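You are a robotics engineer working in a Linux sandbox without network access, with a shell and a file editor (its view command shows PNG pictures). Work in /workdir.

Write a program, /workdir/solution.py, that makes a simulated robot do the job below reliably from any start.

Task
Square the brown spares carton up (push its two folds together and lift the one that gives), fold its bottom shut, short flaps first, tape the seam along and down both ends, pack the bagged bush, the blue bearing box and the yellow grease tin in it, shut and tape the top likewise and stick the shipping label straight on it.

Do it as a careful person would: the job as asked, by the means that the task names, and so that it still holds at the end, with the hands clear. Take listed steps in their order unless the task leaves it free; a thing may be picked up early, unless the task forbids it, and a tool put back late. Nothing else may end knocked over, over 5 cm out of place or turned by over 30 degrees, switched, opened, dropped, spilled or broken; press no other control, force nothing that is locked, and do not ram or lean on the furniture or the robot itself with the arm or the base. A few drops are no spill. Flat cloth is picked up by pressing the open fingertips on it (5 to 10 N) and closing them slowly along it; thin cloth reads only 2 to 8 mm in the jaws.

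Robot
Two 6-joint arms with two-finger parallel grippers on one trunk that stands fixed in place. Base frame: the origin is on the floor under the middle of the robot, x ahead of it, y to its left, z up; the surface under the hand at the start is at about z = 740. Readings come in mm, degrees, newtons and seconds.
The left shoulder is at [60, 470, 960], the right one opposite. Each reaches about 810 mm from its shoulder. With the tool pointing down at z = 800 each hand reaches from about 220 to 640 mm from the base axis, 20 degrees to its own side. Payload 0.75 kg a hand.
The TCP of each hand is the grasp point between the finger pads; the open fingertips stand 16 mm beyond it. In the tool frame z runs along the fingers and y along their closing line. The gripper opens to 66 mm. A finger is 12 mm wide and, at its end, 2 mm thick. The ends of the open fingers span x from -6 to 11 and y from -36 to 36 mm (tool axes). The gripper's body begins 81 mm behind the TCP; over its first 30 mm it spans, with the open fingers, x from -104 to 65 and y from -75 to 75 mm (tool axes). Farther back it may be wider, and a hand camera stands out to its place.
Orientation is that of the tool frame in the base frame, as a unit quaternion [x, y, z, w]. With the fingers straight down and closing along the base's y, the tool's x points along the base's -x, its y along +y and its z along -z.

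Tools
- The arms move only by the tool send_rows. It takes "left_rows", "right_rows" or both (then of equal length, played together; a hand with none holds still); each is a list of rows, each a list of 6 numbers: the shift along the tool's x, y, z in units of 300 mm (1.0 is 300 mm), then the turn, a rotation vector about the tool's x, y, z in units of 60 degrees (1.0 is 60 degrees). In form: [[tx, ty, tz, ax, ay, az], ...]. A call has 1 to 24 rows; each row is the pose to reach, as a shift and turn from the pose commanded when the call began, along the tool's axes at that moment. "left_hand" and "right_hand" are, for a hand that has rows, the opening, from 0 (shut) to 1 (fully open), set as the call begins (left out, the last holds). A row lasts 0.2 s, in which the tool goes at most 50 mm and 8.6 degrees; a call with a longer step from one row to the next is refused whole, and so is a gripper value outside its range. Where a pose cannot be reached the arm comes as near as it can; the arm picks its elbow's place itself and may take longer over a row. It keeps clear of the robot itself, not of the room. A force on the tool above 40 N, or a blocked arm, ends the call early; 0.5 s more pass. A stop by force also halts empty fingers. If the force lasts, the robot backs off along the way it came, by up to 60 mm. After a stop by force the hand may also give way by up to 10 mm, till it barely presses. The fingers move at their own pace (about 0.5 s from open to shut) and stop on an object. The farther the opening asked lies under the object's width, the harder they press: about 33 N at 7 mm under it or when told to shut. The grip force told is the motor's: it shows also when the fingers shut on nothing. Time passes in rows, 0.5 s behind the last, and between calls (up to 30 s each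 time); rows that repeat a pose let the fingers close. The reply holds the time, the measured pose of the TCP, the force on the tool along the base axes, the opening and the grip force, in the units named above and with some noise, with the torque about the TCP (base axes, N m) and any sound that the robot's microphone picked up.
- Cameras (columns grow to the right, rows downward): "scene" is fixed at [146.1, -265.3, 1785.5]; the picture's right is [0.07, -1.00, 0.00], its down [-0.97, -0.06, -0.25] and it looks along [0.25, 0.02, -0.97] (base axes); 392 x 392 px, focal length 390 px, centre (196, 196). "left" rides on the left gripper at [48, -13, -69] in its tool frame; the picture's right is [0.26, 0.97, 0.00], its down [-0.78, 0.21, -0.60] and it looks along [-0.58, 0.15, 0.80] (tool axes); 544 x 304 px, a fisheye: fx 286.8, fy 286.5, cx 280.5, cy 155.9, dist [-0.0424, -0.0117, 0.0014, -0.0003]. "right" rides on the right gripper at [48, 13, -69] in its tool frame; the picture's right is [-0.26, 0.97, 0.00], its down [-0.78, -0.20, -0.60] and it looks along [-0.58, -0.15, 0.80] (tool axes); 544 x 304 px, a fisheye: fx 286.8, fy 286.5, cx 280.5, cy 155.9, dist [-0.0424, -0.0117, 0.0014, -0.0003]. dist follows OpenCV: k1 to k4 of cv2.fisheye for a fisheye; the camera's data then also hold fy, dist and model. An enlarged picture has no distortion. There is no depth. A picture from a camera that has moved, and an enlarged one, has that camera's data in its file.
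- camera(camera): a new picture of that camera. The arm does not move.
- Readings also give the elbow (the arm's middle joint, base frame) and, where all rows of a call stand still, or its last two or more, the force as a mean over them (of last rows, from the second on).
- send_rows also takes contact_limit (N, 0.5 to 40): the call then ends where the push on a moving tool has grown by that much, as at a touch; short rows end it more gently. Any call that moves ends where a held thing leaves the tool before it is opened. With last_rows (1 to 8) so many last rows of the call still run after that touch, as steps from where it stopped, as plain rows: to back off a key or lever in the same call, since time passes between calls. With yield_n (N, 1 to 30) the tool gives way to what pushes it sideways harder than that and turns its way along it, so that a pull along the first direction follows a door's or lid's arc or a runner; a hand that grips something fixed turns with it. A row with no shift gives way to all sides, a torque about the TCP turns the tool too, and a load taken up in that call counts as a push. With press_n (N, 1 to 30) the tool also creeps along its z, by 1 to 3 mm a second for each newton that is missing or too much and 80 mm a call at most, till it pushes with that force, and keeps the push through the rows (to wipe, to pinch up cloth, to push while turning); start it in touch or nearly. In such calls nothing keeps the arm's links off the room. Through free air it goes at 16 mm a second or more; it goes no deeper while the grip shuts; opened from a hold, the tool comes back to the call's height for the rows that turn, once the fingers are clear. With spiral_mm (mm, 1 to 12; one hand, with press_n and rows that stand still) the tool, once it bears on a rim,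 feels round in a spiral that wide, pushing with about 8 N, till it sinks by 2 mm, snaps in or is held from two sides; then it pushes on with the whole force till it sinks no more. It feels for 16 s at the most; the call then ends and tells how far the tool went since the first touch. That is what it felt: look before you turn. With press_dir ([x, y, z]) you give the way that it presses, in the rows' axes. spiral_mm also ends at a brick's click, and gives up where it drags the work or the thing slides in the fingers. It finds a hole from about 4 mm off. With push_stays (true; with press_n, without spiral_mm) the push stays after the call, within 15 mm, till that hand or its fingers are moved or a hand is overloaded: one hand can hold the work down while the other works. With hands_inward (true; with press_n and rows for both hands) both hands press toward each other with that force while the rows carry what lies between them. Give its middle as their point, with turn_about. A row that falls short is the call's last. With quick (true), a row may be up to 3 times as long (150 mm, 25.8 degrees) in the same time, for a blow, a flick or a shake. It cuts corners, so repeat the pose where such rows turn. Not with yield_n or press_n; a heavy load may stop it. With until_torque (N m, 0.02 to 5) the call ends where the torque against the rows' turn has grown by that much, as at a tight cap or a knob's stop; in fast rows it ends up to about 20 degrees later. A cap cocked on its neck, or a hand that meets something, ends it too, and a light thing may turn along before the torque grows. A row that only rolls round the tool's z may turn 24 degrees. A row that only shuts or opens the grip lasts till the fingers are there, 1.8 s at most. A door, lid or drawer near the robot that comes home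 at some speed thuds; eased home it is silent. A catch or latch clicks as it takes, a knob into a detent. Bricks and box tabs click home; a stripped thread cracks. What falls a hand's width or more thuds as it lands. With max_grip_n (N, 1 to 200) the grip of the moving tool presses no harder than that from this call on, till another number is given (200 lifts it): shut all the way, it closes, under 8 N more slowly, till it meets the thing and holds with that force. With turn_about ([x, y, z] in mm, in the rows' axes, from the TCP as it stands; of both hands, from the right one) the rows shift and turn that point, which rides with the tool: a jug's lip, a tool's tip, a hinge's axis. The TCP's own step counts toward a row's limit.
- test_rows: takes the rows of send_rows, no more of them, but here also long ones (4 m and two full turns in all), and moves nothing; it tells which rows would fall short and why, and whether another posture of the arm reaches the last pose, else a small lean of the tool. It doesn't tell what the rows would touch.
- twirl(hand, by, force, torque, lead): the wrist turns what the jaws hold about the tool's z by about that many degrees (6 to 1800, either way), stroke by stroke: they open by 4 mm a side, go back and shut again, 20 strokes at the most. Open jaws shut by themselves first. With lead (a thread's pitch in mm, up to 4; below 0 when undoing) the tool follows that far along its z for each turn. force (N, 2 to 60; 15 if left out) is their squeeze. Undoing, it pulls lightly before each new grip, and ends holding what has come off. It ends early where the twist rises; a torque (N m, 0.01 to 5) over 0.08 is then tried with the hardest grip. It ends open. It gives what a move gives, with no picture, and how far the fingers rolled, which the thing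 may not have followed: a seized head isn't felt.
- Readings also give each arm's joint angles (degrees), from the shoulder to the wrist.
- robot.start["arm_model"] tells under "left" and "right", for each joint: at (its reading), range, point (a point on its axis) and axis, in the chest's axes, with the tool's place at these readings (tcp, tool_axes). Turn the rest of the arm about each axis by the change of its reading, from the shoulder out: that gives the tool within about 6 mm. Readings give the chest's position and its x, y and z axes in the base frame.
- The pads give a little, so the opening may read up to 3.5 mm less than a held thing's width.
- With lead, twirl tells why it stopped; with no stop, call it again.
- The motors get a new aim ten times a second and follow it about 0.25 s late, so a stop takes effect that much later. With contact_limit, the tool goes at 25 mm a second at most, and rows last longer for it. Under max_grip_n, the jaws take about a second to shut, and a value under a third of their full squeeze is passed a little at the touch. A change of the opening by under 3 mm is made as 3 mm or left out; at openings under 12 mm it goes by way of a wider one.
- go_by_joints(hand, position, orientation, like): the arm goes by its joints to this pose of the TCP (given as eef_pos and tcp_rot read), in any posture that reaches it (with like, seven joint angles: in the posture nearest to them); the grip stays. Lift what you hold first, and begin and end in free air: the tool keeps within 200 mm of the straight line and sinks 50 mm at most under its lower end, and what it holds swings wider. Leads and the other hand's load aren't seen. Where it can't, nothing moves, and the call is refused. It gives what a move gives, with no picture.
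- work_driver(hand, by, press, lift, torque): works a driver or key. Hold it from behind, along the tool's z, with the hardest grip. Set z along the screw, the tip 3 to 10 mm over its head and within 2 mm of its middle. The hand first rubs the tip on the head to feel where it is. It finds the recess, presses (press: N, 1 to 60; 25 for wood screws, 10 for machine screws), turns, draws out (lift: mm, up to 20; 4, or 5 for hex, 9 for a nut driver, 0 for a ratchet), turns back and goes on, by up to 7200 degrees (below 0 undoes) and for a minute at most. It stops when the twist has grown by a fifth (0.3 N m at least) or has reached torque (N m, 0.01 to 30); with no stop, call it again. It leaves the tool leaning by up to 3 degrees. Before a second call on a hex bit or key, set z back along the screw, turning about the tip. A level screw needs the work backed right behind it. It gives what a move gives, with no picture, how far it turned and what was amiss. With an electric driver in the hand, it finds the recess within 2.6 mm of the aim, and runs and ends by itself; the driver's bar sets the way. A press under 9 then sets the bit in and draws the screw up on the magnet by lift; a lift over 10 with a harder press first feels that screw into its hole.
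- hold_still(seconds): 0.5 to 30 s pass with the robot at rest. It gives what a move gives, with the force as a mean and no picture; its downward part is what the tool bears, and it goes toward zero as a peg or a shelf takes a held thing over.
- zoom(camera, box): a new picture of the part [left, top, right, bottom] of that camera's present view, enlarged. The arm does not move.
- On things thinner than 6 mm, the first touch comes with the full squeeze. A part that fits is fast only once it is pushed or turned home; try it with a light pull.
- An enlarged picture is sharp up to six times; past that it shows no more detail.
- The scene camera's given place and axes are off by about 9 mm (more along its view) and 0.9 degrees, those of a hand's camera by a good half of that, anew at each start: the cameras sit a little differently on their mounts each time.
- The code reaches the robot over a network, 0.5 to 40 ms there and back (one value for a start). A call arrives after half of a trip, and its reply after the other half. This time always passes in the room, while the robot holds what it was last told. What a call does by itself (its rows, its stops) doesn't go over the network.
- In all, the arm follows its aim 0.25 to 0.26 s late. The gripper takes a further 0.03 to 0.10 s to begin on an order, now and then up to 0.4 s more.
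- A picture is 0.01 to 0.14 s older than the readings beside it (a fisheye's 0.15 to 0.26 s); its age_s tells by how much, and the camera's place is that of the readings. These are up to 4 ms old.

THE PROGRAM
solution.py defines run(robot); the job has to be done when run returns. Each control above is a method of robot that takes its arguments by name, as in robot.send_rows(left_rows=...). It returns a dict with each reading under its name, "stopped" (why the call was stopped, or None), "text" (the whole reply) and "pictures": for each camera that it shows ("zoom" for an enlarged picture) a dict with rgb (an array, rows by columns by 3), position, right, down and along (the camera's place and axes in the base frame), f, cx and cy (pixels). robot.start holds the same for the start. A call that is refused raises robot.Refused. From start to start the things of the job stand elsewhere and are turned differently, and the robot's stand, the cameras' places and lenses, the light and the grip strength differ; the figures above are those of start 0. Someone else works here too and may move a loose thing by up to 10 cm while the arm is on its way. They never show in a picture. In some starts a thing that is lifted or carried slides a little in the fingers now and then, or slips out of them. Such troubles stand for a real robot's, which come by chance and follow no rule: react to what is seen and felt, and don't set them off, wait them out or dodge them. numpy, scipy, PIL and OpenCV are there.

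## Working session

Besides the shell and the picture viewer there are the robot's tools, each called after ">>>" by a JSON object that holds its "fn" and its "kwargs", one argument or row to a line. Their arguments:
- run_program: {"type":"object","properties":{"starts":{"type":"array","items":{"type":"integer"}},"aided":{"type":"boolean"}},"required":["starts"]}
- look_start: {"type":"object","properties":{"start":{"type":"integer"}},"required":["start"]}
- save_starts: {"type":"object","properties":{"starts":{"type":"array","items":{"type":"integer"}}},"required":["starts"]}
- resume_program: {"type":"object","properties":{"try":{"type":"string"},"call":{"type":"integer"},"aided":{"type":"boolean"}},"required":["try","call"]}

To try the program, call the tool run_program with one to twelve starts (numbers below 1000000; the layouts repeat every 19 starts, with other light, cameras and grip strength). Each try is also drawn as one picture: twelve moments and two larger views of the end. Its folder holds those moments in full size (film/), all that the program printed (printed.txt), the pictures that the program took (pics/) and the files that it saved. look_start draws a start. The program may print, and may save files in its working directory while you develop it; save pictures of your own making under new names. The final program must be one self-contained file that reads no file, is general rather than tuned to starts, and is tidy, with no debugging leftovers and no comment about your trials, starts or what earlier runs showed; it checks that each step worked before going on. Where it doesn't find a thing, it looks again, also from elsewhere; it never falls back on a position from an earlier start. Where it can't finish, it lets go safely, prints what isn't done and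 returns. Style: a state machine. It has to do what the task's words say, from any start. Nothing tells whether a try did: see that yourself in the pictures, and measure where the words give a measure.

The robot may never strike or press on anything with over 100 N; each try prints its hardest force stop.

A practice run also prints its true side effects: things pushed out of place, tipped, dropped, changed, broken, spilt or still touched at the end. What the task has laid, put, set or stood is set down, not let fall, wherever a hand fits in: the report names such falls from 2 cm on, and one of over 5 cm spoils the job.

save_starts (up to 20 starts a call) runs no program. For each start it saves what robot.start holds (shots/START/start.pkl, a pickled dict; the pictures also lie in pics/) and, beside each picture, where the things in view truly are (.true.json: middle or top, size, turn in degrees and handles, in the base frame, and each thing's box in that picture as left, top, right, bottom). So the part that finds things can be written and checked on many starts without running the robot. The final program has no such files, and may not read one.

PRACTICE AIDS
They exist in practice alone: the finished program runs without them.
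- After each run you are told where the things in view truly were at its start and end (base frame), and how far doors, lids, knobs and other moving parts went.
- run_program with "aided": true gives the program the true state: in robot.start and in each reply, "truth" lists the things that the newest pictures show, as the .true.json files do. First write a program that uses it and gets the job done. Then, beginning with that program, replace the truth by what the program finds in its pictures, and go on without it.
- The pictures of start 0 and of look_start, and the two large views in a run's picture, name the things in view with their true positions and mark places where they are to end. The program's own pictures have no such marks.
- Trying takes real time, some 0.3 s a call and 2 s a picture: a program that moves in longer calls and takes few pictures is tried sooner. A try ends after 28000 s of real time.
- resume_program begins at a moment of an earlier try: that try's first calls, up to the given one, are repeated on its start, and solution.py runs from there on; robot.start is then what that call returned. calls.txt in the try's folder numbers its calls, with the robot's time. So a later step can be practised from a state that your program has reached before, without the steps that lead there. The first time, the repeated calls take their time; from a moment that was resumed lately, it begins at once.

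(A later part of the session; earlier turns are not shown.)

>>> {"fn": "run_program", "kwargs": {
  "starts": [200,201,202,203,204,205,206,207,208,209,210,211],
  "aided": true
}}

```text
start 200: the program ran to its end; ended at 1042 s after 616 calls; force stops 0; side effects: none; picture: runs/105_start200/film.png
truly, at the start (base frame, mm): brown spares carton middle [470.0, -245.0, 742.0], turned -90.0 degrees; bagged bush middle [431.0, 41.0, 760.0], turned -36.0 degrees; brown spares carton inside top [425.0, -245.0, 828.0], turned -90.0 degrees; blue bearing box middle [551.0, 107.0, 751.0], turned -136.0 degrees; yellow grease tin middle [454.0, 125.0, 755.0], turned -26.0 degrees; shipping label middle [600.0, -20.0, 815.0], turned -90.0 degrees; brown spares carton back bottom flap middle [376.0, -415.0, 752.0], turned to 0.0 degrees (shut 90.0, open 0.0); brown spares carton back wall middle [470.0, -415.0, 752.0], turned to 178.0 degrees (shut 90.0, open 0.0); brown spares carton front bottom flap middle [376.0, -245.0, 742.0], turned to 0.0 degrees (shut 90.0, open 0.0); brown spares carton back top flap middle [564.0, -415.0, 752.0], turned to 0.0 degrees (shut 90.0, open 0.0); brown spares carton left bottom flap middle [380.0, -210.0, 749.0], turned to 0.0 degrees (shut 90.0, open 0.0); brown spares carton left wall middle [470.0, -210.0, 749.0], turned to 2.0 degrees (shut 90.0, open 0.0); brown spares carton front top flap middle [564.0, -245.0, 742.0], turned to 0.0 degrees (shut 90.0, open 0.0); brown spares carton left top flap middle [560.0, -210.0, 749.0], turned to 0.0 degrees (shut 90.0, open 0.0); label feeder middle [626.0, -20.0, 777.0], turned -90.0 degrees; red tape gun middle [499.0, -666.0, 769.0], turned 10.0 degrees
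truly, at the end (base frame, mm): brown spares carton middle [476.0, -138.0, 792.0], turned -60.0 degrees; shipping label middle [441.0, -172.0, 845.0], turned -148.0 degrees
truly, parts that move: brown spares carton back bottom flap turns from 90 (shut) to 0 (open) degrees: 0 at the start, 0 to 90.3 on the way, 90 at the end; brown spares carton back wall turns from 90 (shut) to 0 (open) degrees: 178 at the start, 45 to 178 on the way, 92 at the end; brown spares carton front bottom flap turns from 90 (shut) to 0 (open) degrees: 0 at the start, 0 to 90.3 on the way, 90 at the end; brown spares carton back top flap turns from 90 (shut) to 0 (open) degrees: 0 at the start, -13.1 to 90.3 on the way, 89.6 at the end; brown spares carton left bottom flap turns from 90 (shut) to 0 (open) degrees: 0 at the start, 0 to 172 on the way, 89.7 at the end; brown spares carton left wall turns from 90 (shut) to 0 (open) degrees: 2 at the start, 2 to 135 on the way, 88 at the end; brown spares carton front top flap turns from 90 (shut) to 0 (open) degrees: 0 at the start, -0.4 to 90.3 on the way, 90.2 at the end; brown spares carton left top flap turns from 90 (shut) to 0 (open) degrees: 0 at the start, 0 to 172 on the way, 90 at the end
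Done.

start 201: the program ran to its end; ended at 1051 s after 631 calls; force stops 0; side effects: none; picture: runs/105_start201/film.png
truly, at the start (base frame, mm): brown spares carton middle [453.0, -194.0, 742.0], turned -89.0 degrees; bagged bush middle [462.0, 65.0, 760.0], turned 175.0 degrees; brown spares carton inside top [408.0, -195.0, 828.0], turned -89.0 degrees; blue bearing box middle [306.0, 42.0, 751.0], turned -150.0 degrees; yellow grease tin middle [328.0, 161.0, 755.0], turned -43.0 degrees; shipping label middle [588.0, 9.0, 815.0], turned -71.0 degrees; brown spares carton front bottom flap middle [359.0, -196.0, 742.0], turned to 0.0 degrees (shut 90.0, open 0.0); brown spares carton left bottom flap middle [362.0, -161.0, 749.0], turned to 0.0 degrees (shut 90.0, open 0.0); brown spares carton back bottom flap middle [362.0, -366.0, 752.0], turned to 0.0 degrees (shut 90.0, open 0.0); brown spares carton left wall middle [452.0, -159.0, 749.0], turned to 2.0 degrees (shut 90.0, open 0.0); brown spares carton back wall middle [456.0, -364.0, 752.0], turned to 178.0 degrees (shut 90.0, open 0.0); label feeder middle [612.0, 17.0, 777.0], turned -71.0 degrees; brown spares carton left top flap middle [542.0, -157.0, 749.0], turned to 0.0 degrees (shut 90.0, open 0.0); brown spares carton front top flap middle [547.0, -192.0, 742.0], turned to 0.0 degrees (shut 90.0, open 0.0); brown spares carton back top flap middle [550.0, -362.0, 752.0], turned to 0.0 degrees (shut 90.0, open 0.0)
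truly, at the end (base frame, mm): brown spares carton middle [451.0, -145.0, 792.0], turned -64.0 degrees; shipping label middle [414.0, -174.0, 845.0], turned -154.0 degrees
truly, parts that move: brown spares carton front bottom flap turns from 90 (shut) to 0 (open) degrees: 0 at the start, 0 to 90.3 on the way, 90 at the end; brown spares carton left bottom flap turns from 90 (shut) to 0 (open) degrees: 0 at the start, 0 to 172 on the way, 89.7 at the end; brown spares carton back bottom flap turns from 90 (shut) to 0 (open) degrees: 0 at the start, -0.1 to 90.3 on the way, 90 at the end; brown spares carton left wall turns from 90 (shut) to 0 (open) degrees: 2 at the start, 2 to 135 on the way, 87.8 at the end; brown spares carton back wall turns from 90 (shut) to 0 (open) degrees: 178 at the start, 45 to 178 on the way, 92.2 at the end; brown spares carton left top flap turns from 90 (shut) to 0 (open) degrees: 0 at the start, 0 to 172 on the way, 90 at the end; brown spares carton front top flap turns from 90 (shut) to 0 (open) degrees: 0 at the start, -1.3 to 90.3 on the way, 90.2 at the end; brown spares carton back top flap turns from 90 (shut) to 0 (open) degrees: 0 at the start, 0 to 90.3 on the way, 89.7 at the end
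pack: stopped in row 1 (right hand): the held thing left the tool; the commanded pose is now the measured one
Done.

start 202: the program ran to its end; ended at 1302 s after 817 calls; force stops 0; side effects: none; picture: runs/105_start202/film.png
truly, at the start (base frame, mm): brown spares carton middle [278.0, -240.0, 742.0], turned -89.0 degrees; bagged bush middle [275.0, 37.0, 760.0], turned -65.0 degrees; brown spares carton inside top [233.0, -241.0, 828.0], turned -89.0 degrees; blue bearing box middle [240.0, 118.0, 751.0], turned -20.0 degrees; yellow grease tin middle [332.0, 224.0, 755.0], turned 155.0 degrees; shipping label middle [378.0, 24.0, 815.0], turned -74.0 degrees; label feeder middle [403.0, 31.0, 777.0], turned -74.0 degrees; brown spares carton back top flap middle [376.0, -407.0, 752.0], turned to 0.0 degrees (shut 90.0, open 0.0); carton leaflet middle [620.0, -392.0, 873.0], turned -91.0 degrees; brown spares carton back wall middle [282.0, -410.0, 752.0], turned to 178.0 degrees (shut 90.0, open 0.0); brown spares carton front top flap middle [372.0, -237.0, 742.0], turned to 0.0 degrees (shut 90.0, open 0.0); brown spares carton left top flap middle [367.0, -202.0, 749.0], turned to 0.0 degrees (shut 90.0, open 0.0); brown spares carton left wall middle [277.0, -205.0, 749.0], turned to 2.0 degrees (shut 90.0, open 0.0); brown spares carton back bottom flap middle [188.0, -412.0, 752.0], turned to 0.0 degrees (shut 90.0, open 0.0); brown spares carton left bottom flap middle [187.0, -207.0, 749.0], turned to 0.0 degrees (shut 90.0, open 0.0); red tape gun middle [341.0, -632.0, 769.0], turned 31.0 degrees
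truly, at the end (base frame, mm): brown spares carton middle [408.0, -180.0, 792.0], turned -70.0 degrees; shipping label middle [288.0, -233.0, 845.0], turned -160.0 degrees; green tote tag middle [220.0, 605.0, 783.0], turned -90.0 degrees; cross divider middle [385.0, 568.0, 768.0], turned 0.0 degrees; cross divider middle [385.0, 616.0, 768.0], turned 0.0 degrees; divider stand middle [333.0, 640.0, 753.0], turned -90.0 degrees; red tape gun middle [344.0, -632.0, 769.0], turned 32.0 degrees; cross divider middle [385.0, 664.0, 768.0], turned 0.0 degrees
truly, parts that move: brown spares carton back top flap turns from 90 (shut) to 0 (open) degrees: 0 at the start, -5.6 to 90.3 on the way, 89.8 at the end; brown spares carton back wall turns from 90 (shut) to 0 (open) degrees: 178 at the start, 45 to 178 on the way, 92.2 at the end; brown spares carton front top flap turns from 90 (shut) to 0 (open) degrees: 0 at the start, -10.5 to 90.3 on the way, 90.2 at the end; brown spares carton left top flap turns from 90 (shut) to 0 (open) degrees: 0 at the start, 0 to 172 on the way, 90 at the end; brown spares carton left wall turns from 90 (shut) to 0 (open) degrees: 2 at the start, 2 to 135 on the way, 87.8 at the end; brown spares carton back bottom flap turns from 90 (shut) to 0 (open) degrees: 0 at the start, 0 to 90.3 on the way, 90 at the end; brown spares carton left bottom flap turns from 90 (shut) to 0 (open) degrees: 0 at the start, 0 to 172 on the way, 89.7 at the end; brown spares carton right bottom flap turns from 90 (shut) to 0 (open) degrees: -0 at the start, -0 to 172 on the way, 89.7 at the end
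fold_longs: a long flap does not go down
pack: the right hand finds no way to move the bagged bush
pack: the right hand finds no way to move the bagged bush
Done.

start 203: the program ran to its end; ended at 976 s after 592 calls; force stops 0; side effects: none; picture: runs/105_start203/film.png
truly, at the start (base frame, mm): brown spares carton middle [370.0, -145.0, 742.0], turned -90.0 degrees; bagged bush middle [369.0, 117.0, 760.0], turned 138.0 degrees; brown spares carton inside top [325.0, -145.0, 828.0], turned -90.0 degrees; blue bearing box middle [284.0, 238.0, 751.0], turned -159.0 degrees; yellow grease tin middle [261.0, 49.0, 755.0], turned -103.0 degrees; shipping label middle [500.0, 80.0, 815.0], turned -90.0 degrees; brown spares carton back wall middle [370.0, -315.0, 752.0], turned to 178.0 degrees (shut 90.0, open 0.0); brown spares carton left wall middle [370.0, -110.0, 749.0], turned to 2.0 degrees (shut 90.0, open 0.0); brown spares carton front top flap middle [464.0, -145.0, 742.0], turned to 0.0 degrees (shut 90.0, open 0.0); brown spares carton back top flap middle [464.0, -315.0, 752.0], turned to 0.0 degrees (shut 90.0, open 0.0); brown spares carton left top flap middle [460.0, -110.0, 749.0], turned to 0.0 degrees (shut 90.0, open 0.0); brown spares carton front bottom flap middle [276.0, -145.0, 742.0], turned to 0.0 degrees (shut 90.0, open 0.0); brown spares carton back bottom flap middle [276.0, -315.0, 752.0], turned to 0.0 degrees (shut 90.0, open 0.0); brown spares carton left bottom flap middle [280.0, -110.0, 749.0], turned to 0.0 degrees (shut 90.0, open 0.0); label feeder middle [526.0, 80.0, 777.0], turned -90.0 degrees; carton leaflet middle [759.0, -250.0, 873.0], turned -90.0 degrees
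truly, at the end (base frame, mm): brown spares carton middle [436.0, -142.0, 792.0], turned -62.0 degrees; shipping label middle [326.0, -210.0, 845.0], turned -149.0 degrees; red tape gun middle [404.0, -565.0, 769.0], turned 10.0 degrees
truly, parts that move: brown spares carton back wall turns from 90 (shut) to 0 (open) degrees: 178 at the start, 45 to 178 on the way, 92.1 at the end; brown spares carton left wall turns from 90 (shut) to 0 (open) degrees: 2 at the start, 2 to 135.1 on the way, 87.9 at the end; brown spares carton front top flap turns from 90 (shut) to 0 (open) degrees: 0 at the start, -0.4 to 90.3 on the way, 90.2 at the end; brown spares carton back top flap turns from 90 (shut) to 0 (open) degrees: 0 at the start, 0 to 90.3 on the way, 89.9 at the end; brown spares carton left top flap turns from 90 (shut) to 0 (open) degrees: 0 at the start, 0 to 169 on the way, 90.6 at the end; brown spares carton front bottom flap turns from 90 (shut) to 0 (open) degrees: 0 at the start, 0 to 90.3 on the way, 90 at the end; brown spares carton back bottom flap turns from 90 (shut) to 0 (open) degrees: 0 at the start, 0 to 90.3 on the way, 90 at the end; brown spares carton left bottom flap turns from 90 (shut) to 0 (open) degrees: 0 at the start, 0 to 172 on the way, 89.7 at the end
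pack: the fingers came down on the bagged bush
Done.

start 204: the program ran to its end; ended at 1000 s after 601 calls; force stops 0; side effects: none; picture: runs/105_start204/film.png
truly, at the start (base frame, mm): brown spares carton middle [402.0, -238.0, 742.0], turned -99.0 degrees; bagged bush middle [594.0, -177.0, 760.0], turned 57.0 degrees; brown spares carton inside top [358.0, -231.0, 828.0], turned -99.0 degrees; blue bearing box middle [340.0, -7.0, 751.0], turned 168.0 degrees; yellow grease tin middle [467.0, 214.0, 755.0], turned 127.0 degrees; shipping label middle [540.0, 14.0, 815.0], turned -103.0 degrees; brown spares carton back wall middle [376.0, -406.0, 752.0], turned to 178.0 degrees (shut 90.0, open 0.0); brown spares carton back top flap middle [469.0, -420.0, 752.0], turned to 0.0 degrees (shut 90.0, open 0.0); brown spares carton back bottom flap middle [283.0, -392.0, 752.0], turned to 0.0 degrees (shut 90.0, open 0.0); brown spares carton left wall middle [407.0, -203.0, 749.0], turned to 2.0 degrees (shut 90.0, open 0.0); brown spares carton front top flap middle [495.0, -252.0, 742.0], turned to 0.0 degrees (shut 90.0, open 0.0); brown spares carton left top flap middle [496.0, -217.0, 749.0], turned to 0.0 degrees (shut 90.0, open 0.0); brown spares carton front bottom flap middle [309.0, -224.0, 742.0], turned to 0.0 degrees (shut 90.0, open 0.0); brown spares carton left bottom flap middle [318.0, -190.0, 749.0], turned to 0.0 degrees (shut 90.0, open 0.0); label feeder middle [565.0, 9.0, 777.0], turned -103.0 degrees; red tape gun middle [464.0, -631.0, 769.0], turned 19.0 degrees
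truly, at the end (base frame, mm): brown spares carton middle [460.0, -135.0, 792.0], turned -61.0 degrees; shipping label middle [352.0, -198.0, 845.0], turned -151.0 degrees; red tape gun middle [469.0, -632.0, 769.0], turned 18.0 degrees
truly, parts that move: brown spares carton back wall turns from 90 (shut) to 0 (open) degrees: 178 at the start, 45 to 178 on the way, 92.1 at the end; brown spares carton back top flap turns from 90 (shut) to 0 (open) degrees: 0 at the start, 0 to 90.3 on the way, 89.9 at the end; brown spares carton back bottom flap turns from 90 (shut) to 0 (open) degrees: 0 at the start, 0 to 90.3 on the way, 90 at the end; brown spares carton left wall turns from 90 (shut) to 0 (open) degrees: 2 at the start, 2 to 135.1 on the way, 87.9 at the end; brown spares carton front top flap turns from 90 (shut) to 0 (open) degrees: 0 at the start, 0 to 90.3 on the way, 90.3 at the end; brown spares carton left top flap turns from 90 (shut) to 0 (open) degrees: 0 at the start, 0 to 171.5 on the way, 91.3 at the end; brown spares carton front bottom flap turns from 90 (shut) to 0 (open) degrees: 0 at the start, 0 to 90.3 on the way, 90 at the end; brown spares carton left bottom flap turns from 90 (shut) to 0 (open) degrees: 0 at the start, 0 to 171.8 on the way, 89.7 at the end
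Done.

start 205: the program ran to its end; ended at 1167 s after 716 calls; force stops 0; side effects: none; picture: runs/105_start205/film.png
truly, at the start (base frame, mm): brown spares carton middle [320.0, -45.0, 742.0], turned -90.0 degrees; bagged bush middle [311.0, 337.0, 760.0], turned 94.0 degrees; brown spares carton inside top [275.0, -45.0, 828.0], turned -90.0 degrees; blue bearing box middle [373.0, 262.0, 751.0], turned -104.0 degrees; yellow grease tin middle [337.0, 143.0, 755.0], turned -172.0 degrees; shipping label middle [450.0, 180.0, 815.0], turned -90.0 degrees; label feeder middle [476.0, 180.0, 777.0], turned -90.0 degrees; brown spares carton left wall middle [320.0, -10.0, 749.0], turned to 2.0 degrees (shut 90.0, open 0.0); brown spares carton left top flap middle [410.0, -10.0, 749.0], turned to 0.0 degrees (shut 90.0, open 0.0); brown spares carton front top flap middle [414.0, -45.0, 742.0], turned to 0.0 degrees (shut 90.0, open 0.0); brown spares carton left bottom flap middle [230.0, -10.0, 749.0], turned to 0.0 degrees (shut 90.0, open 0.0); brown spares carton front bottom flap middle [226.0, -45.0, 742.0], turned to 0.0 degrees (shut 90.0, open 0.0); brown spares carton back wall middle [320.0, -215.0, 752.0], turned to 178.0 degrees (shut 90.0, open 0.0); brown spares carton back top flap middle [414.0, -215.0, 752.0], turned to 0.0 degrees (shut 90.0, open 0.0); brown spares carton back bottom flap middle [226.0, -215.0, 752.0], turned to 0.0 degrees (shut 90.0, open 0.0); carton leaflet middle [709.0, -150.0, 873.0], turned -90.0 degrees
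truly, at the end (base frame, mm): brown spares carton middle [435.0, -138.0, 792.0], turned -61.0 degrees; shipping label middle [319.0, -209.0, 845.0], turned -150.0 degrees; red tape gun middle [355.0, -464.0, 769.0], turned 9.0 degrees; label feeder middle [476.0, 180.0, 777.0], turned -90.0 degrees
truly, parts that move: brown spares carton left wall turns from 90 (shut) to 0 (open) degrees: 2 at the start, 2 to 135 on the way, 87.7 at the end; brown spares carton left top flap turns from 90 (shut) to 0 (open) degrees: 0 at the start, 0 to 172 on the way, 90.1 at the end; brown spares carton front top flap turns from 90 (shut) to 0 (open) degrees: 0 at the start, -1.3 to 90.3 on the way, 90.3 at the end; brown spares carton left bottom flap turns from 90 (shut) to 0 (open) degrees: 0 at the start, 0 to 172 on the way, 89.7 at the end; brown spares carton front bottom flap turns from 90 (shut) to 0 (open) degrees: 0 at the start, 0 to 90.3 on the way, 90 at the end; brown spares carton back wall turns from 90 (shut) to 0 (open) degrees: 178 at the start, 45 to 178 on the way, 92.3 at the end; brown spares carton back top flap turns from 90 (shut) to 0 (open) degrees: 0 at the start, -4.4 to 90.3 on the way, 89.9 at the end; brown spares carton back bottom flap turns from 90 (shut) to 0 (open) degrees: 0 at the start, 0 to 90.3 on the way, 90 at the end
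return_gun: stopped in row 11 (right hand): the held thing left the tool; the commanded pose is now the measured one
Done.

start 206: the program ran to its end; ended at 1985 s after 1104 calls; force stops 1, the hardest at 40 N; side effects: none; picture: runs/105_start206/film.png
truly, at the start (base frame, mm): bagged bush middle [390.0, -87.0, 760.0], turned 17.0 degrees; brown spares carton inside top [346.0, -260.0, 828.0], turned -87.0 degrees; blue bearing box middle [437.0, 65.0, 751.0], turned 22.0 degrees; yellow grease tin middle [299.0, -51.0, 755.0], turned 149.0 degrees; shipping label middle [589.0, -56.0, 815.0], turned -99.0 degrees; green tote tag middle [320.0, 555.0, 783.0], turned -90.0 degrees; cross divider middle [485.0, 614.0, 768.0], turned 0.0 degrees; cross divider middle [485.0, 566.0, 768.0], turned 0.0 degrees; divider stand middle [433.0, 590.0, 753.0], turned -90.0 degrees; cross divider middle [485.0, 518.0, 768.0], turned 0.0 degrees; brown spares carton back wall middle [399.0, -427.0, 752.0], turned to 178.0 degrees (shut 90.0, open 0.0); brown spares carton back bottom flap middle [306.0, -432.0, 752.0], turned to 0.0 degrees (shut 90.0, open 0.0); brown spares carton back top flap middle [493.0, -422.0, 752.0], turned to 0.0 degrees (shut 90.0, open 0.0); brown spares carton left wall middle [389.0, -223.0, 749.0], turned to 2.0 degrees (shut 90.0, open 0.0); brown spares carton front bottom flap middle [297.0, -263.0, 742.0], turned to 0.0 degrees (shut 90.0, open 0.0); brown spares carton front top flap middle [484.0, -253.0, 742.0], turned to 0.0 degrees (shut 90.0, open 0.0)
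truly, at the end (base frame, mm): brown spares carton middle [449.0, -135.0, 792.0], turned -60.0 degrees; shipping label middle [413.0, -164.0, 845.0], turned -150.0 degrees; green tote tag middle [320.0, 555.0, 783.0], turned -90.0 degrees; cross divider middle [485.0, 518.0, 768.0], turned 0.0 degrees; cross divider middle [485.0, 566.0, 768.0], turned 0.0 degrees; divider stand middle [433.0, 590.0, 753.0], turned -90.0 degrees; cross divider middle [485.0, 614.0, 768.0], turned 0.0 degrees; red tape gun middle [468.0, -605.0, 769.0], turned 33.0 degrees
truly, parts that move: brown spares carton back wall turns from 90 (shut) to 0 (open) degrees: 178 at the start, 45 to 178 on the way, 92 at the end; brown spares carton back bottom flap turns from 90 (shut) to 0 (open) degrees: 0 at the start, -1.5 to 90.3 on the way, 90 at the end; brown spares carton back top flap turns from 90 (shut) to 0 (open) degrees: 0 at the start, 0 to 90.3 on the way, 89.7 at the end; brown spares carton left wall turns from 90 (shut) to 0 (open) degrees: 2 at the start, 2 to 135 on the way, 88 at the end; brown spares carton front bottom flap turns from 90 (shut) to 0 (open) degrees: 0 at the start, -1.4 to 90.3 on the way, 90 at the end; brown spares carton front top flap turns from 90 (shut) to 0 (open) degrees: 0 at the start, -0.5 to 90.3 on the way, 90.3 at the end; brown spares carton left bottom flap turns from 90 (shut) to 0 (open) degrees: 0 at the start, 0 to 172 on the way, 89.7 at the end; brown spares carton left top flap turns from 90 (shut) to 0 (open) degrees: 0 at the start, 0 to 172 on the way, 90.4 at the end
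check_tape: the tape does not cover the seam and both ends
check_tape: the tape does not cover the seam and both ends
check_tape: the tape does not cover the seam and both ends
check_tape: the tape does not cover the seam and both ends
check_tape: the tape does not cover the seam and both ends
pack: the right arm finds no clear way there
pack: stopped (left hand): the arm was blocked (hand on the other arm); the commanded pose is now the measured one
pack: stopped in row 11 (left hand): the force on the tool passed its limit at 40 N (the readings are from after the stop) (hand on the other arm); the commanded pose is now the measured one
pack: stopped (left hand): the arm was blocked (hand on the other arm); the commanded pose is now the measured one
Not done: shut and tape its bottom

start 207: the program ran to its end; ended at 1013 s after 593 calls; force stops 0; side effects: none; picture: runs/105_start207/film.png
truly, at the start (base frame, mm): brown spares carton middle [405.0, -205.0, 742.0], turned -81.0 degrees; bagged bush middle [307.0, -25.0, 760.0], turned 156.0 degrees; brown spares carton inside top [361.0, -212.0, 828.0], turned -81.0 degrees; blue bearing box middle [303.0, 199.0, 751.0], turned -69.0 degrees; yellow grease tin middle [389.0, 64.0, 755.0], turned 44.0 degrees; shipping label middle [559.0, -54.0, 815.0], turned -93.0 degrees; brown spares carton left bottom flap middle [311.0, -184.0, 749.0], turned to 0.0 degrees (shut 90.0, open 0.0); brown spares carton front bottom flap middle [313.0, -219.0, 742.0], turned to 0.0 degrees (shut 90.0, open 0.0); brown spares carton left wall middle [400.0, -170.0, 749.0], turned to 2.0 degrees (shut 90.0, open 0.0); label feeder middle [585.0, -56.0, 777.0], turned -93.0 degrees; brown spares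 carton back bottom flap middle [339.0, -387.0, 752.0], turned to 0.0 degrees (shut 90.0, open 0.0); brown spares carton back wall middle [432.0, -373.0, 752.0], turned to 178.0 degrees (shut 90.0, open 0.0); brown spares carton left top flap middle [489.0, -156.0, 749.0], turned to 0.0 degrees (shut 90.0, open 0.0); brown spares carton front top flap middle [498.0, -190.0, 742.0], turned to 0.0 degrees (shut 90.0, open 0.0); brown spares carton back top flap middle [524.0, -358.0, 752.0], turned to 0.0 degrees (shut 90.0, open 0.0)
truly, at the end (base frame, mm): brown spares carton middle [431.0, -153.0, 792.0], turned -64.0 degrees; shipping label middle [313.0, -216.0, 845.0], turned -154.0 degrees; red tape gun middle [446.0, -607.0, 769.0], turned 3.0 degrees
truly, parts that move: brown spares carton left bottom flap turns from 90 (shut) to 0 (open) degrees: 0 at the start, 0 to 172 on the way, 89.7 at the end; brown spares carton front bottom flap turns from 90 (shut) to 0 (open) degrees: 0 at the start, -1 to 90.3 on the way, 90 at the end; brown spares carton left wall turns from 90 (shut) to 0 (open) degrees: 2 at the start, 2 to 135.1 on the way, 87.9 at the end; brown spares carton back bottom flap turns from 90 (shut) to 0 (open) degrees: 0 at the start, -1.5 to 90.3 on the way, 90 at the end; brown spares carton back wall turns from 90 (shut) to 0 (open) degrees: 178 at the start, 45 to 178 on the way, 92.1 at the end; brown spares carton left top flap turns from 90 (shut) to 0 (open) degrees: 0 at the start, 0 to 170.6 on the way, 90 at the end; brown spares carton front top flap turns from 90 (shut) to 0 (open) degrees: 0 at the start, -0.1 to 90.3 on the way, 90.3 at the end; brown spares carton back top flap turns from 90 (shut) to 0 (open) degrees: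 0 at the start, 0 to 90.3 on the way, 89.9 at the end
make_room: the jaws missed the bagged bush
Done.

start 208: the program ran to its end; ended at 1064 s after 639 calls; force stops 0; side effects: none; picture: runs/105_start208/film.png
truly, at the start (base frame, mm): brown spares carton middle [380.0, -111.0, 742.0], turned -80.0 degrees; bagged bush middle [367.0, 85.0, 760.0], turned -115.0 degrees; brown spares carton inside top [336.0, -118.0, 828.0], turned -80.0 degrees; blue bearing box middle [273.0, 157.0, 751.0], turned -152.0 degrees; yellow grease tin middle [394.0, 191.0, 755.0], turned 133.0 degrees; shipping label middle [535.0, 135.0, 815.0], turned -120.0 degrees; brown spares carton left wall middle [374.0, -76.0, 749.0], turned to 2.0 degrees (shut 90.0, open 0.0); brown spares carton back wall middle [410.0, -278.0, 752.0], turned to 178.0 degrees (shut 90.0, open 0.0); brown spares carton front bottom flap middle [288.0, -127.0, 742.0], turned to 0.0 degrees (shut 90.0, open 0.0); label feeder middle [558.0, 122.0, 777.0], turned -120.0 degrees; brown spares carton left bottom flap middle [285.0, -92.0, 749.0], turned to 0.0 degrees (shut 90.0, open 0.0); brown spares carton back bottom flap middle [318.0, -294.0, 752.0], turned to 0.0 degrees (shut 90.0, open 0.0); brown spares carton front top flap middle [472.0, -94.0, 742.0], turned to 0.0 degrees (shut 90.0, open 0.0); brown spares carton left top flap middle [462.0, -60.0, 749.0], turned to 0.0 degrees (shut 90.0, open 0.0); brown spares carton back top flap middle [503.0, -261.0, 752.0], turned to 0.0 degrees (shut 90.0, open 0.0); red tape gun middle [398.0, -489.0, 769.0], turned 5.0 degrees
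truly, at the end (base frame, mm): brown spares carton middle [431.0, -143.0, 792.0], turned -65.0 degrees; shipping label middle [311.0, -202.0, 845.0], turned -157.0 degrees; red tape gun middle [400.0, -492.0, 769.0], turned 4.0 degrees
truly, parts that move: brown spares carton left wall turns from 90 (shut) to 0 (open) degrees: 2 at the start, 2 to 135.1 on the way, 88.1 at the end; brown spares carton back wall turns from 90 (shut) to 0 (open) degrees: 178 at the start, 45 to 178 on the way, 91.9 at the end; brown spares carton front bottom flap turns from 90 (shut) to 0 (open) degrees: 0 at the start, 0 to 90.3 on the way, 90 at the end; brown spares carton left bottom flap turns from 90 (shut) to 0 (open) degrees: 0 at the start, 0 to 172 on the way, 89.7 at the end; brown spares carton back bottom flap turns from 90 (shut) to 0 (open) degrees: 0 at the start, 0 to 90.3 on the way, 90 at the end; brown spares carton front top flap turns from 90 (shut) to 0 (open) degrees: 0 at the start, 0 to 90.3 on the way, 90.2 at the end; brown spares carton left top flap turns from 90 (shut) to 0 (open) degrees: 0 at the start, 0 to 172 on the way, 90 at the end; brown spares carton back top flap turns from 90 (shut) to 0 (open) degrees: 0 at the start, 0 to 90.3 on the way, 89.9 at the end
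Done.

start 209: the program ran to its end; ended at 971 s after 571 calls; force stops 0; side effects: none; picture: runs/105_start209/film.png
truly, at the start (base frame, mm): brown spares carton middle [386.0, -213.0, 742.0], turned -79.0 degrees; bagged bush middle [295.0, 28.0, 760.0], turned -78.0 degrees; brown spares carton inside top [343.0, -222.0, 828.0], turned -79.0 degrees; blue bearing box middle [350.0, 136.0, 751.0], turned -157.0 degrees; yellow grease tin middle [474.0, 160.0, 755.0], turned 13.0 degrees; shipping label middle [515.0, 11.0, 815.0], turned -75.0 degrees; brown spares carton left wall middle [380.0, -179.0, 749.0], turned to 2.0 degrees (shut 90.0, open 0.0); brown spares carton left bottom flap middle [291.0, -196.0, 749.0], turned to 0.0 degrees (shut 90.0, open 0.0); brown spares carton front bottom flap middle [294.0, -231.0, 742.0], turned to 0.0 degrees (shut 90.0, open 0.0); brown spares carton left top flap middle [468.0, -162.0, 749.0], turned to 0.0 degrees (shut 90.0, open 0.0); brown spares carton front top flap middle [479.0, -196.0, 742.0], turned to 0.0 degrees (shut 90.0, open 0.0); brown spares carton back wall middle [418.0, -380.0, 752.0], turned to 178.0 degrees (shut 90.0, open 0.0); brown spares carton back bottom flap middle [326.0, -398.0, 752.0], turned to 0.0 degrees (shut 90.0, open 0.0); brown spares carton back top flap middle [511.0, -363.0, 752.0], turned to 0.0 degrees (shut 90.0, open 0.0); label feeder middle [540.0, 18.0, 777.0], turned -75.0 degrees; carton leaflet middle [740.0, -391.0, 873.0], turned -95.0 degrees
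truly, at the end (base frame, mm): brown spares carton middle [432.0, -143.0, 792.0], turned -64.0 degrees; shipping label middle [398.0, -168.0, 845.0], turned -152.0 degrees; red tape gun middle [443.0, -613.0, 769.0], turned 9.0 degrees
truly, parts that move: brown spares carton left wall turns from 90 (shut) to 0 (open) degrees: 2 at the start, 2 to 135 on the way, 87.8 at the end; brown spares carton left bottom flap turns from 90 (shut) to 0 (open) degrees: 0 at the start, 0 to 172 on the way, 89.7 at the end; brown spares carton front bottom flap turns from 90 (shut) to 0 (open) degrees: 0 at the start, 0 to 90.3 on the way, 90 at the end; brown spares carton left top flap turns from 90 (shut) to 0 (open) degrees: 0 at the start, 0 to 172 on the way, 90 at the end; brown spares carton front top flap turns from 90 (shut) to 0 (open) degrees: 0 at the start, -0.3 to 90.3 on the way, 90.2 at the end; brown spares carton back wall turns from 90 (shut) to 0 (open) degrees: 178 at the start, 45 to 178 on the way, 92.2 at the end; brown spares carton back bottom flap turns from 90 (shut) to 0 (open) degrees: 0 at the start, 0 to 90.3 on the way, 90 at the end; brown spares carton back top flap turns from 90 (shut) to 0 (open) degrees: 0 at the start, 0 to 90.3 on the way, 89.8 at the end
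Done.

start 210: the program ran to its end; ended at 647 s after 369 calls; force stops 1, the hardest at 40 N; side effects: none; picture: runs/105_start210/film.png
truly, at the start (base frame, mm): bagged bush middle [269.0, 177.0, 760.0], turned 1.0 degrees; brown spares carton inside top [365.0, -146.0, 828.0], turned -111.0 degrees; blue bearing box middle [232.0, -16.0, 751.0], turned -180.0 degrees; yellow grease tin middle [282.0, 89.0, 755.0], turned -171.0 degrees; shipping label middle [418.0, 45.0, 815.0], turned -91.0 degrees; brown spares carton back wall middle [347.0, -321.0, 752.0], turned to 178.0 degrees (shut 90.0, open 0.0); brown spares carton left wall middle [419.0, -129.0, 749.0], turned to 2.0 degrees (shut 90.0, open 0.0); brown spares carton back bottom flap middle [259.0, -288.0, 752.0], turned to 0.0 degrees (shut 90.0, open 0.0); brown spares carton back top flap middle [435.0, -354.0, 752.0], turned to 0.0 degrees (shut 90.0, open 0.0); brown spares carton front bottom flap middle [319.0, -129.0, 742.0], turned to 0.0 degrees (shut 90.0, open 0.0); brown spares carton front top flap middle [495.0, -195.0, 742.0], turned to 0.0 degrees (shut 90.0, open 0.0); brown spares carton left bottom flap middle [335.0, -97.0, 749.0], turned to 0.0 degrees (shut 90.0, open 0.0); brown spares carton left top flap middle [503.0, -161.0, 749.0], turned to 0.0 degrees (shut 90.0, open 0.0); label feeder middle [444.0, 45.0, 777.0], turned -91.0 degrees; carton leaflet middle [727.0, -214.0, 873.0], turned -86.0 degrees
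truly, at the end (base frame, mm): brown spares carton middle [357.0, -2.0, 792.0], turned -28.0 degrees; bagged bush middle [286.0, -89.0, 766.0], turned -47.0 degrees; brown spares carton inside top [317.0, -79.0, 748.0], turned -28.0 degrees; blue bearing box middle [193.0, 19.0, 751.0], turned 169.0 degrees; yellow grease tin middle [282.0, 89.0, 755.0], turned -171.0 degrees; shipping label middle [417.0, 45.0, 815.0], turned -91.0 degrees; red tape gun middle [441.0, -642.0, 769.0], turned 8.0 degrees
truly, parts that move: brown spares carton back wall turns from 90 (shut) to 0 (open) degrees: 178 at the start, 45 to 178 on the way, 92.3 at the end; brown spares carton left wall turns from 90 (shut) to 0 (open) degrees: 2 at the start, 2 to 135 on the way, 87.7 at the end; brown spares carton back bottom flap turns from 90 (shut) to 0 (open) degrees: 0 at the start, 0 to 90.3 on the way, 90.1 at the end; brown spares carton back top flap turns from 90 (shut) to 0 (open) degrees: 0 at the start, 0 to 2.9 on the way, 0.6 at the end; brown spares carton front bottom flap turns from 90 (shut) to 0 (open) degrees: 0 at the start, 0 to 90.3 on the way, 90.1 at the end; brown spares carton front top flap turns from 90 (shut) to 0 (open) degrees: 0 at the start, 0 to 1.7 on the way, 0.7 at the end; brown spares carton left bottom flap turns from 90 (shut) to 0 (open) degrees: 0 at the start, 0 to 172 on the way, 89.8 at the end; brown spares carton left top flap turns from 90 (shut) to 0 (open) degrees: 0 at the start, -2.1 to 0 on the way, -1.4 at the end
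pack: the yellow grease tin is not where it seems to be
pack: stopped (right hand): the force on the tool passed its limit at 40 N (the readings are from after the stop); the commanded pose is now the measured one
pack: the arms find no clear way to turn the carton
pack: the arms find no clear way to turn the carton
pack: the arms find no clear way to turn the carton
pack: the arms find no clear way to turn the carton
Not done: pack the blue bearing box; pack the yellow grease tin; shut and tape its top; stick the label on

start 211: the program ran to its end; ended at 1309 s after 763 calls; force stops 0; side effects: none; picture: runs/105_start211/film.png
truly, at the start (base frame, mm): brown spares carton middle [354.0, -200.0, 742.0], turned -99.0 degrees; bagged bush middle [319.0, 103.0, 760.0], turned -63.0 degrees; brown spares carton inside top [310.0, -193.0, 828.0], turned -99.0 degrees; blue bearing box middle [318.0, 8.0, 751.0], turned -166.0 degrees; yellow grease tin middle [414.0, 170.0, 755.0], turned -103.0 degrees; shipping label middle [454.0, 10.0, 815.0], turned -93.0 degrees; brown spares carton front top flap middle [446.0, -215.0, 742.0], turned to 0.0 degrees (shut 90.0, open 0.0); brown spares carton left top flap middle [448.0, -179.0, 749.0], turned to 0.0 degrees (shut 90.0, open 0.0); brown spares carton left wall middle [359.0, -165.0, 749.0], turned to 2.0 degrees (shut 90.0, open 0.0); brown spares carton back top flap middle [420.0, -383.0, 752.0], turned to 0.0 degrees (shut 90.0, open 0.0); brown spares carton back wall middle [327.0, -368.0, 752.0], turned to 178.0 degrees (shut 90.0, open 0.0); brown spares carton left bottom flap middle [270.0, -151.0, 749.0], turned to 0.0 degrees (shut 90.0, open 0.0); brown spares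 carton front bottom flap middle [261.0, -185.0, 742.0], turned to 0.0 degrees (shut 90.0, open 0.0); carton leaflet middle [643.0, -319.0, 873.0], turned -91.0 degrees; label feeder middle [480.0, 9.0, 777.0], turned -93.0 degrees; brown spares carton back bottom flap middle [234.0, -353.0, 752.0], turned to 0.0 degrees (shut 90.0, open 0.0)
truly, at the end (base frame, mm): brown spares carton middle [416.0, -150.0, 792.0], turned -64.0 degrees; shipping label middle [312.0, -217.0, 845.0], turned -152.0 degrees; red tape gun middle [353.0, -629.0, 769.0], turned -7.0 degrees
truly, parts that move: brown spares carton front top flap turns from 90 (shut) to 0 (open) degrees: 0 at the start, 0 to 90.3 on the way, 90.2 at the end; brown spares carton left top flap turns from 90 (shut) to 0 (open) degrees: 0 at the start, 0 to 172 on the way, 90 at the end; brown spares carton left wall turns from 90 (shut) to 0 (open) degrees: 2 at the start, 2 to 135.1 on the way, 87.8 at the end; brown spares carton back top flap turns from 90 (shut) to 0 (open) degrees: 0 at the start, 0 to 90.3 on the way, 89.9 at the end; brown spares carton back wall turns from 90 (shut) to 0 (open) degrees: 178 at the start, 45 to 178 on the way, 92.2 at the end; brown spares carton left bottom flap turns from 90 (shut) to 0 (open) degrees: 0 at the start, 0 to 172 on the way, 89.7 at the end; brown spares carton front bottom flap turns from 90 (shut) to 0 (open) degrees: 0 at the start, 0 to 90.3 on the way, 90 at the end; brown spares carton back bottom flap turns from 90 (shut) to 0 (open) degrees: 0 at the start, 0 to 90.3 on the way, 90 at the end
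make_room: the jaws missed the blue bearing box
check_tape: the tape does not cover the seam and both ends
Done.
```

```bash
cd /workdir; sed -n '/== pack #/,$p' runs/105_start210/log.txt | grep -v "^#\|CARRY.* 999\|rest " | cut -c1-190 | head -90
```

```text
== pack #286 t 518
   STANCE [ 350.4 -205.2] 25.2 share 1.00 400  
   stance err [-0.  -2.7  0.2]
   TRUTH  carton@[ 428 -166  792] y-65.0 t90 pe gun@[ 441 -642  769] y8.0 t0
   ITEM bagged [268. 174.] err [-1.1 -2.6] 0 z [740.0, 780.0] tilt 0
   ITEM blue b [233. -16.] err [0.9 0. ] 1 z [740.0, 762.0] tilt 0
   ITEM yellow [282.  88.] err [ 0.4 -1.2] 0 z [740.0, 770.0] tilt 0
CARRY right yellow grease tin 98 [ 61.  27.  99.  28.  31. -48.] [ 48.  22.  73. -12. 110. 148.]
CARRY right yellow grease tin 98 [ 61.  27.  99.  28.  31. -48.] [ 48.  22.  73. -12. 110. 148.]
   ITEM yellow [285. 110.] err [ 3.4 21.3] 0 z [740.0, 770.0] tilt 0
CARRY right yellow grease tin 108 [ 74.  31.  93. -12.  30.  24.] [ 48.  22.  73. -12. 110. 148.]
   ITEM yellow [282.  90.] err [0.5 0.8] 0 z [740.0, 770.0] tilt 0
CARRY right yellow grease tin 94 [ 61.  28.  99.  27.  31. -48.] [ 48.  22.  73. -12. 110. 148.]
   ITEM yellow [285. 107.] err [ 3.1 18. ] 0 z [740.0, 770.0] tilt 0
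TROUBLE pack the yellow grease tin is not where it seems to be | close_in:2271 < carry:2274 < pack:2552
== check_packed #308 t 545
== pack #308 t 545
   STANCE [ 350.3 -205.1] 25.2 share 1.00 400  
   stance err [-0.  -2.6  0.2]
   TRUTH  carton@[ 428 -166  792] y-65.0 t90 pe gun@[ 441 -642  769] y8.0 t0
   ITEM bagged [268. 174.] err [-1.1 -2.6] 0 z [740.0, 780.0] tilt 0
   ITEM blue b [233. -16.] err [0.9 0. ] 1 z [740.0, 762.0] tilt 0
   ITEM yellow [281.  87.] err [-1.1 -2.1] 0 z [740.0, 770.0] tilt 0
CARRY right bagged bush 64 [ 79.  52.  52. -26.  80. 101.] [  30.   14.   83.   26.   98. -123.]
CARRY right bagged bush 89 [ 69.  38.  80.   7.  35. -10.] [  30.   14.   83.   26.   98. -123.]
CARRY left bagged bush 31 [ 39.   5. 127.  18.  46. -94.] [ 65.  33.  82. -16.  55.  58.]
CARRY right bagged bush 74 [ 67.  38.  81.  22.  35. -37.] [ 69.  36.  80. -30.  51.  73.]
ASIDE bagged bush left [267.9 174.4] [320.  20.] True
CARRY left bagged bush 31 [ 39.   5. 127.  18.  46. -94.] [ 65.  33.  82. -16.  55.  58.]
   ITEM bagged [268. 175.] err [-1.3 -2.4] 0 z [740.0, 780.0] tilt 0
== pack #329 t 570
   STANCE [ 350.4 -205.1] 25.2 share 1.00 400  
   stance err [-0.  -2.7  0.2]
   TRUTH  carton@[ 428 -166  792] y-65.0 t90
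   ITEM bagged [320.  20.] err [ 0. -3.] 0 z [740.0, 780.0] tilt 0
   ITEM blue b [233. -16.] err [0.9 0. ] 1 z [740.0, 762.0] tilt 0
   ITEM yellow [281.  87.] err [-1.1 -2.1] 0 z [740.0, 770.0] tilt 0
CARRY right bagged bush 64 [ 79.  52.  52. -26.  80. 101.] [  30.   14.   83.   26.   98. -123.]
CARRY right bagged bush 64 [ 79.  52.  52. -26.  80. 101.] [  30.   14.   83.   26.   98. -123.]
   ITEM bagged [321.  23.] err [0.7 0.2] 0 z [740.0, 780.0] tilt 0
== check_packed #354 t 616
CHOSE right look_from.make [120.    0.1   0.1  -1. ] 6 [36.  7. 87. 12. 96.  4.]
   PACKED bagged bush True
   ITEM bagged [ 316. -198.] err [ 1.6 -1.3] 0 z [743.0, 789.0] tilt 7
== pack #357 t 620
   STANCE [ 350.3 -205. ] 25.2 share 1.00 400  
   stance err [-0.  -2.5  0.2]
   TRUTH  carton@[ 428 -166  792] y-65.0 t90 pe gun@[ 441 -642  769] y8.0 t0
   ITEM blue b [233. -16.] err [0.9 0. ] 1 z [740.0, 762.0] tilt 0
   ITEM yellow [281.  87.] err [-1.1 -2.1] 0 z [740.0, 770.0] tilt 0
CARRY right yellow grease tin 99 [ 61.  27. 100.  28.  31. -48.] [ 48.  22.  73. -12. 110. 148.]
CARRY right yellow grease tin 99 [ 61.  27. 100.  28.  31. -48.] [ 48.  22.  73. -12. 110. 148.]
  STOP #363 stopped (right hand): the force on the tool passed its limit at 40 N (the readings are from after the stop); the commanded pose is now the measured one
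TROUBLE pack stopped (right hand): the force on the tool passed its limit at 40 N (the readings are from after the stop); the commanded pose is now the measured one | order:259 < jump:341 < 
== check_packed #365 t 633
== pack #365 t 633
   STANCE [319.  -80.4] 62.7 share 0.94 400  
   stance err [-0.3 -3.3  0.7]
   TRUTH  carton@[357  -2 792] y-28.0 t90 pe gun@[ 441 -642  769] y8.0 t0
ASTRAY [ 28.9 125.1   0.    0.    0.   35.7] 0
TROUBLE pack the arms find no clear way to turn the carton | set_upright:2303 < astray:2313 < pack:2546
== check_packed #366 t 633
== pack #366 t 633
   STANCE [319.3 -80.5] 62.7 share 0.97 400  
   stance err [-0.2 -3.5  0.7]
   TRUTH  carton@[357  -2 792] y-28.0 t90 pe gun@[ 441 -642  769] y8.0 t0
ASTRAY [ 29.1 124.9   0.    0.    0.   35.7] 0
TROUBLE pack the arms find no clear way to turn the carton | set_upright:2303 < astray:2313 < pack:2546
== check_packed #367 t 633
== pack #367 t 633
   STANCE [319.1 -80.6] 62.7 share 0.98 400  
   stance err [-0.3 -3.4  0.7]
   TRUTH  carton@[357  -2 792] y-28.0 t90 pe gun@[ 441 -642  769] y8.0 t0
ASTRAY [ 29.  124.9   0.    0.    0.   35.7] 0
TROUBLE pack the arms find no clear way to turn the carton | set_upright:2303 < astray:2313 < pack:2546
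== check_packed #368 t 633
== pack #368 t 633
   STANCE [319.1 -80.6] 62.7 share 0.98 400  
   stance err [-0.3 -3.4  0.7]
   TRUTH  carton@[357  -2 792] y-28.0 t90 pe gun@[ 441 -642  769] y8.0 t0
ASTRAY [ 29.  124.9   0.    0.    0.   35.7] 0
TROUBLE pack the arms find no clear way to turn the carton | set_upright:2303 < astray:2313 < pack:2546
END t 633 calls 369 ['pack the blue bearing box', 'pack the yellow grease tin', 'shut and tape its top', 'stick the label on'] {'pack': 6}
```

```bash
cd /workdir; for s in 200 201 202 203 204 205 206 207 208 209 210 211; do echo "== $s"; grep -h "LATERAL\|swivel\|TAPE \|INHAND\|^LABEL \[" runs/105_start$s/log.txt | sed 's/array//g; s/INHAND mid.*roller~/INHAND/; s/, (\[.*//' | cut -c1-110 | tr '\n' '|' | sed 's/INHAND/\nINHAND/g; s/ \+/ /g; s/tilt [0-9]*//g; s/LATERAL//g'; echo; done
```

```text
== 200
 
INHAND [ 0.5 -0.3 -3.7] w 22.0 23.6|  first -0.9 |  top 2.7 |  last -1.6 |TAPE [100. 100. 100.]| 
INHAND [ 3.2 -1.9 3.1] w 22.0 24.1|  first -5.7 |  top -0.5 |  last 2.7 |TAPE [100. 100. 100.]|LABEL [38.2 -8.5 0. 0. 0. 91.1]|
== 201
 
INHAND [ 3.1 8. -1.9] w 21.8 33.1|  first -3.0 |  top 3.9 |  last 1.2 |TAPE [100. 100. 100.]| 
INHAND [3. 8.8 0.8] w 21.8 33.0|  first 2.2 |  top 4.0 |  last -0.1 |TAPE [100. 100. 100.]|LABEL [39.9 -6.2 0. 0. 0. 89.1]|
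== 202
 
INHAND [ 3.2 1.1 -0.9] w 21.8 29.0|  first 0.5 |  top 3.8 |  last -4.2 |TAPE [100. 100. 100.]| 
INHAND [ 6.6 4.3 -1.6] w 21.8 28.9|  first -0.9 | swivel (([ 0.9, 2. , -4.3])|  top 2.0 |  last 0.5 |TAPE [ 91.5 100. 100. ]|LABEL [-46.5 -5.5 0. 0. 0. 90. ]|
== 203
 
INHAND [ 3.1 6.8 -4.2] w 22.0 24.1|  first 7.3 | swivel (([ 1.7, 1.9, -7.7])|  top 0.4 |  last -5.9 |TAPE [100. 100. 100.]| 
INHAND [ 2.8 6. -3.5] w 22.0 24.1|  first 1.5 | swivel (([ 0.8, -1.3, -10.4])|  top 3.6 |  last 0.6 |TAPE [100. 100. 90.9]|LABEL [-43. -3.9 0. 0. 0. 92.7]|
== 204
 
INHAND [ 3.6 0.5 -1. ] w 21.9 26.2|  first -4.2 | swivel (([ 2.4, 0.2, -2.7])|  top -1.6 |  last -1.5 |TAPE [100. 100. 100.]| 
INHAND [ 4.5 0.6 -1.4] w 21.9 26.3|  first -1.2 | swivel (([-0. , 0. , -1.8])|  top 2.6 |  last -2.6 |TAPE [100. 100. 100.]|LABEL [-38.5 2. 0. 0. 0. 90.1]|
== 205
 
INHAND [4.9 3.8 1. ] w 21.7 28.0|  first -6.7 | swivel (([ 2.4, 2.5, -5.8])|  top 3.7 |  last 0.5 |TAPE [100. 100. 100.]| 
INHAND [ 3.3 3.9 -0.4] w 21.7 27.4|  first -0.7 | swivel (([-0.5, -1.1, -6.3])|  top 0.7 |  last -1.2 |TAPE [100. 100. 100.]|LABEL [-49.9 -1. 0. 0. 0. 91. ]|
== 206
 
INHAND [4.8 3.5 1.2] w 21.8 33.1|  first -9.5 |  top -1.4 |  last -0.5 |TAPE [ 88.1 100. 100. ]| 
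INHAND [ 0.2 2.3 -4. ] w 21.8 33.3|  first 3.2 |  top 7.0 |  last 3.6 |TAPE [ 88.1 100. 100. ]| 
INHAND [ 2.7 2.4 -3.4] w 21.8 32.9|  first -5.3 |  top 0.6 |  last -6.3 |TAPE [ 88.1 100. 100. ]| 
INHAND [ 0.8 1.8 -5.8] w 21.8 32.6|  first 1.1 |  top 6.9 |  last 0.1 |TAPE [ 88.1 100. 100. ]| 
INHAND [ 1.3 1.7 -4.5] w 21.8 33.3|  first 11.3 |  top 13.0 |  last 1.7 |TAPE [ 88.1 100. 100. ]| 
INHAND [ 1.9 -1.3 4.6] w 21.8 32.8|  first -5.5 | swivel (([-1.7, -1.7, -3.4])|  top -6.2 |  last -7.8 |TAPE [ 91.5 100. 100. ]|LABEL [39.7 -1. 0. 0. 0. 90.4]|
== 207
 
INHAND [ 2.4 -0.9 11.9] w 21.9 23.0|  first 3.7 | swivel (([ 2.7, 2.1, -6.2])|  top -4.7 |  last -14.0 |TAPE [100. 100. 100.]| 
INHAND [ 3.7 5.3 12.5] w 21.9 23.0|  first -4.3 | swivel (([ 3.1, -0. , -3.2])|  top 2.2 |  last 1.2 |TAPE [100. 100. 90.9]|LABEL [-48.3 -1.5 0. 0. 0. 90.5]|
== 208
 
INHAND [ 3.2 0.9 10.9] w 21.8 26.5|  first -5.6 |  top -8.1 |  last -6.1 |TAPE [100. 100. 100.]| 
INHAND [2.2 3. 2. ] w 21.8 27.2|  first 3.9 |  top 5.7 |  last 3.7 |TAPE [100. 100. 100.]|LABEL [-48.2 0.9 0. 0. 0. 88.1]|
== 209
 
INHAND [5. 2.1 5.6] w 21.9 33.5|  first 0.4 |  top 1.6 |  last -1.6 |TAPE [100. 100. 100.]| 
INHAND [5. 3.3 5.6] w 21.9 33.5|  first -0.3 |  top 2.8 |  last 3.7 |TAPE [100. 100. 100.]|LABEL [42.5 -3.9 0. 0. 0. 91.5]|
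== 210
 
INHAND [3.4 3.2 1. ] w 21.7 33.5|  first -1.3 |  top 8.0 |  last 5.5 |TAPE [100. 100. 100.]|
== 211
 
INHAND [ 2.9 1.9 -4. ] w 21.8 33.6|  first 7.3 |  top 17.0 |  last 19.1 |TAPE [ 23.7 0. 100. ]| 
INHAND [2.1 2.9 1.1] w 21.8 32.8|  first 2.5 |  top 6.7 |  last 0.4 |TAPE [100. 100. 100.]| 
INHAND [ 2.8 1.5 -2.2] w 21.8 33.0|  first 0.2 |  top 4.6 |  last -3.8 |TAPE [100. 100. 100.]|LABEL [-38.7 -10.5 0. 0. 0. 91.7]|
```

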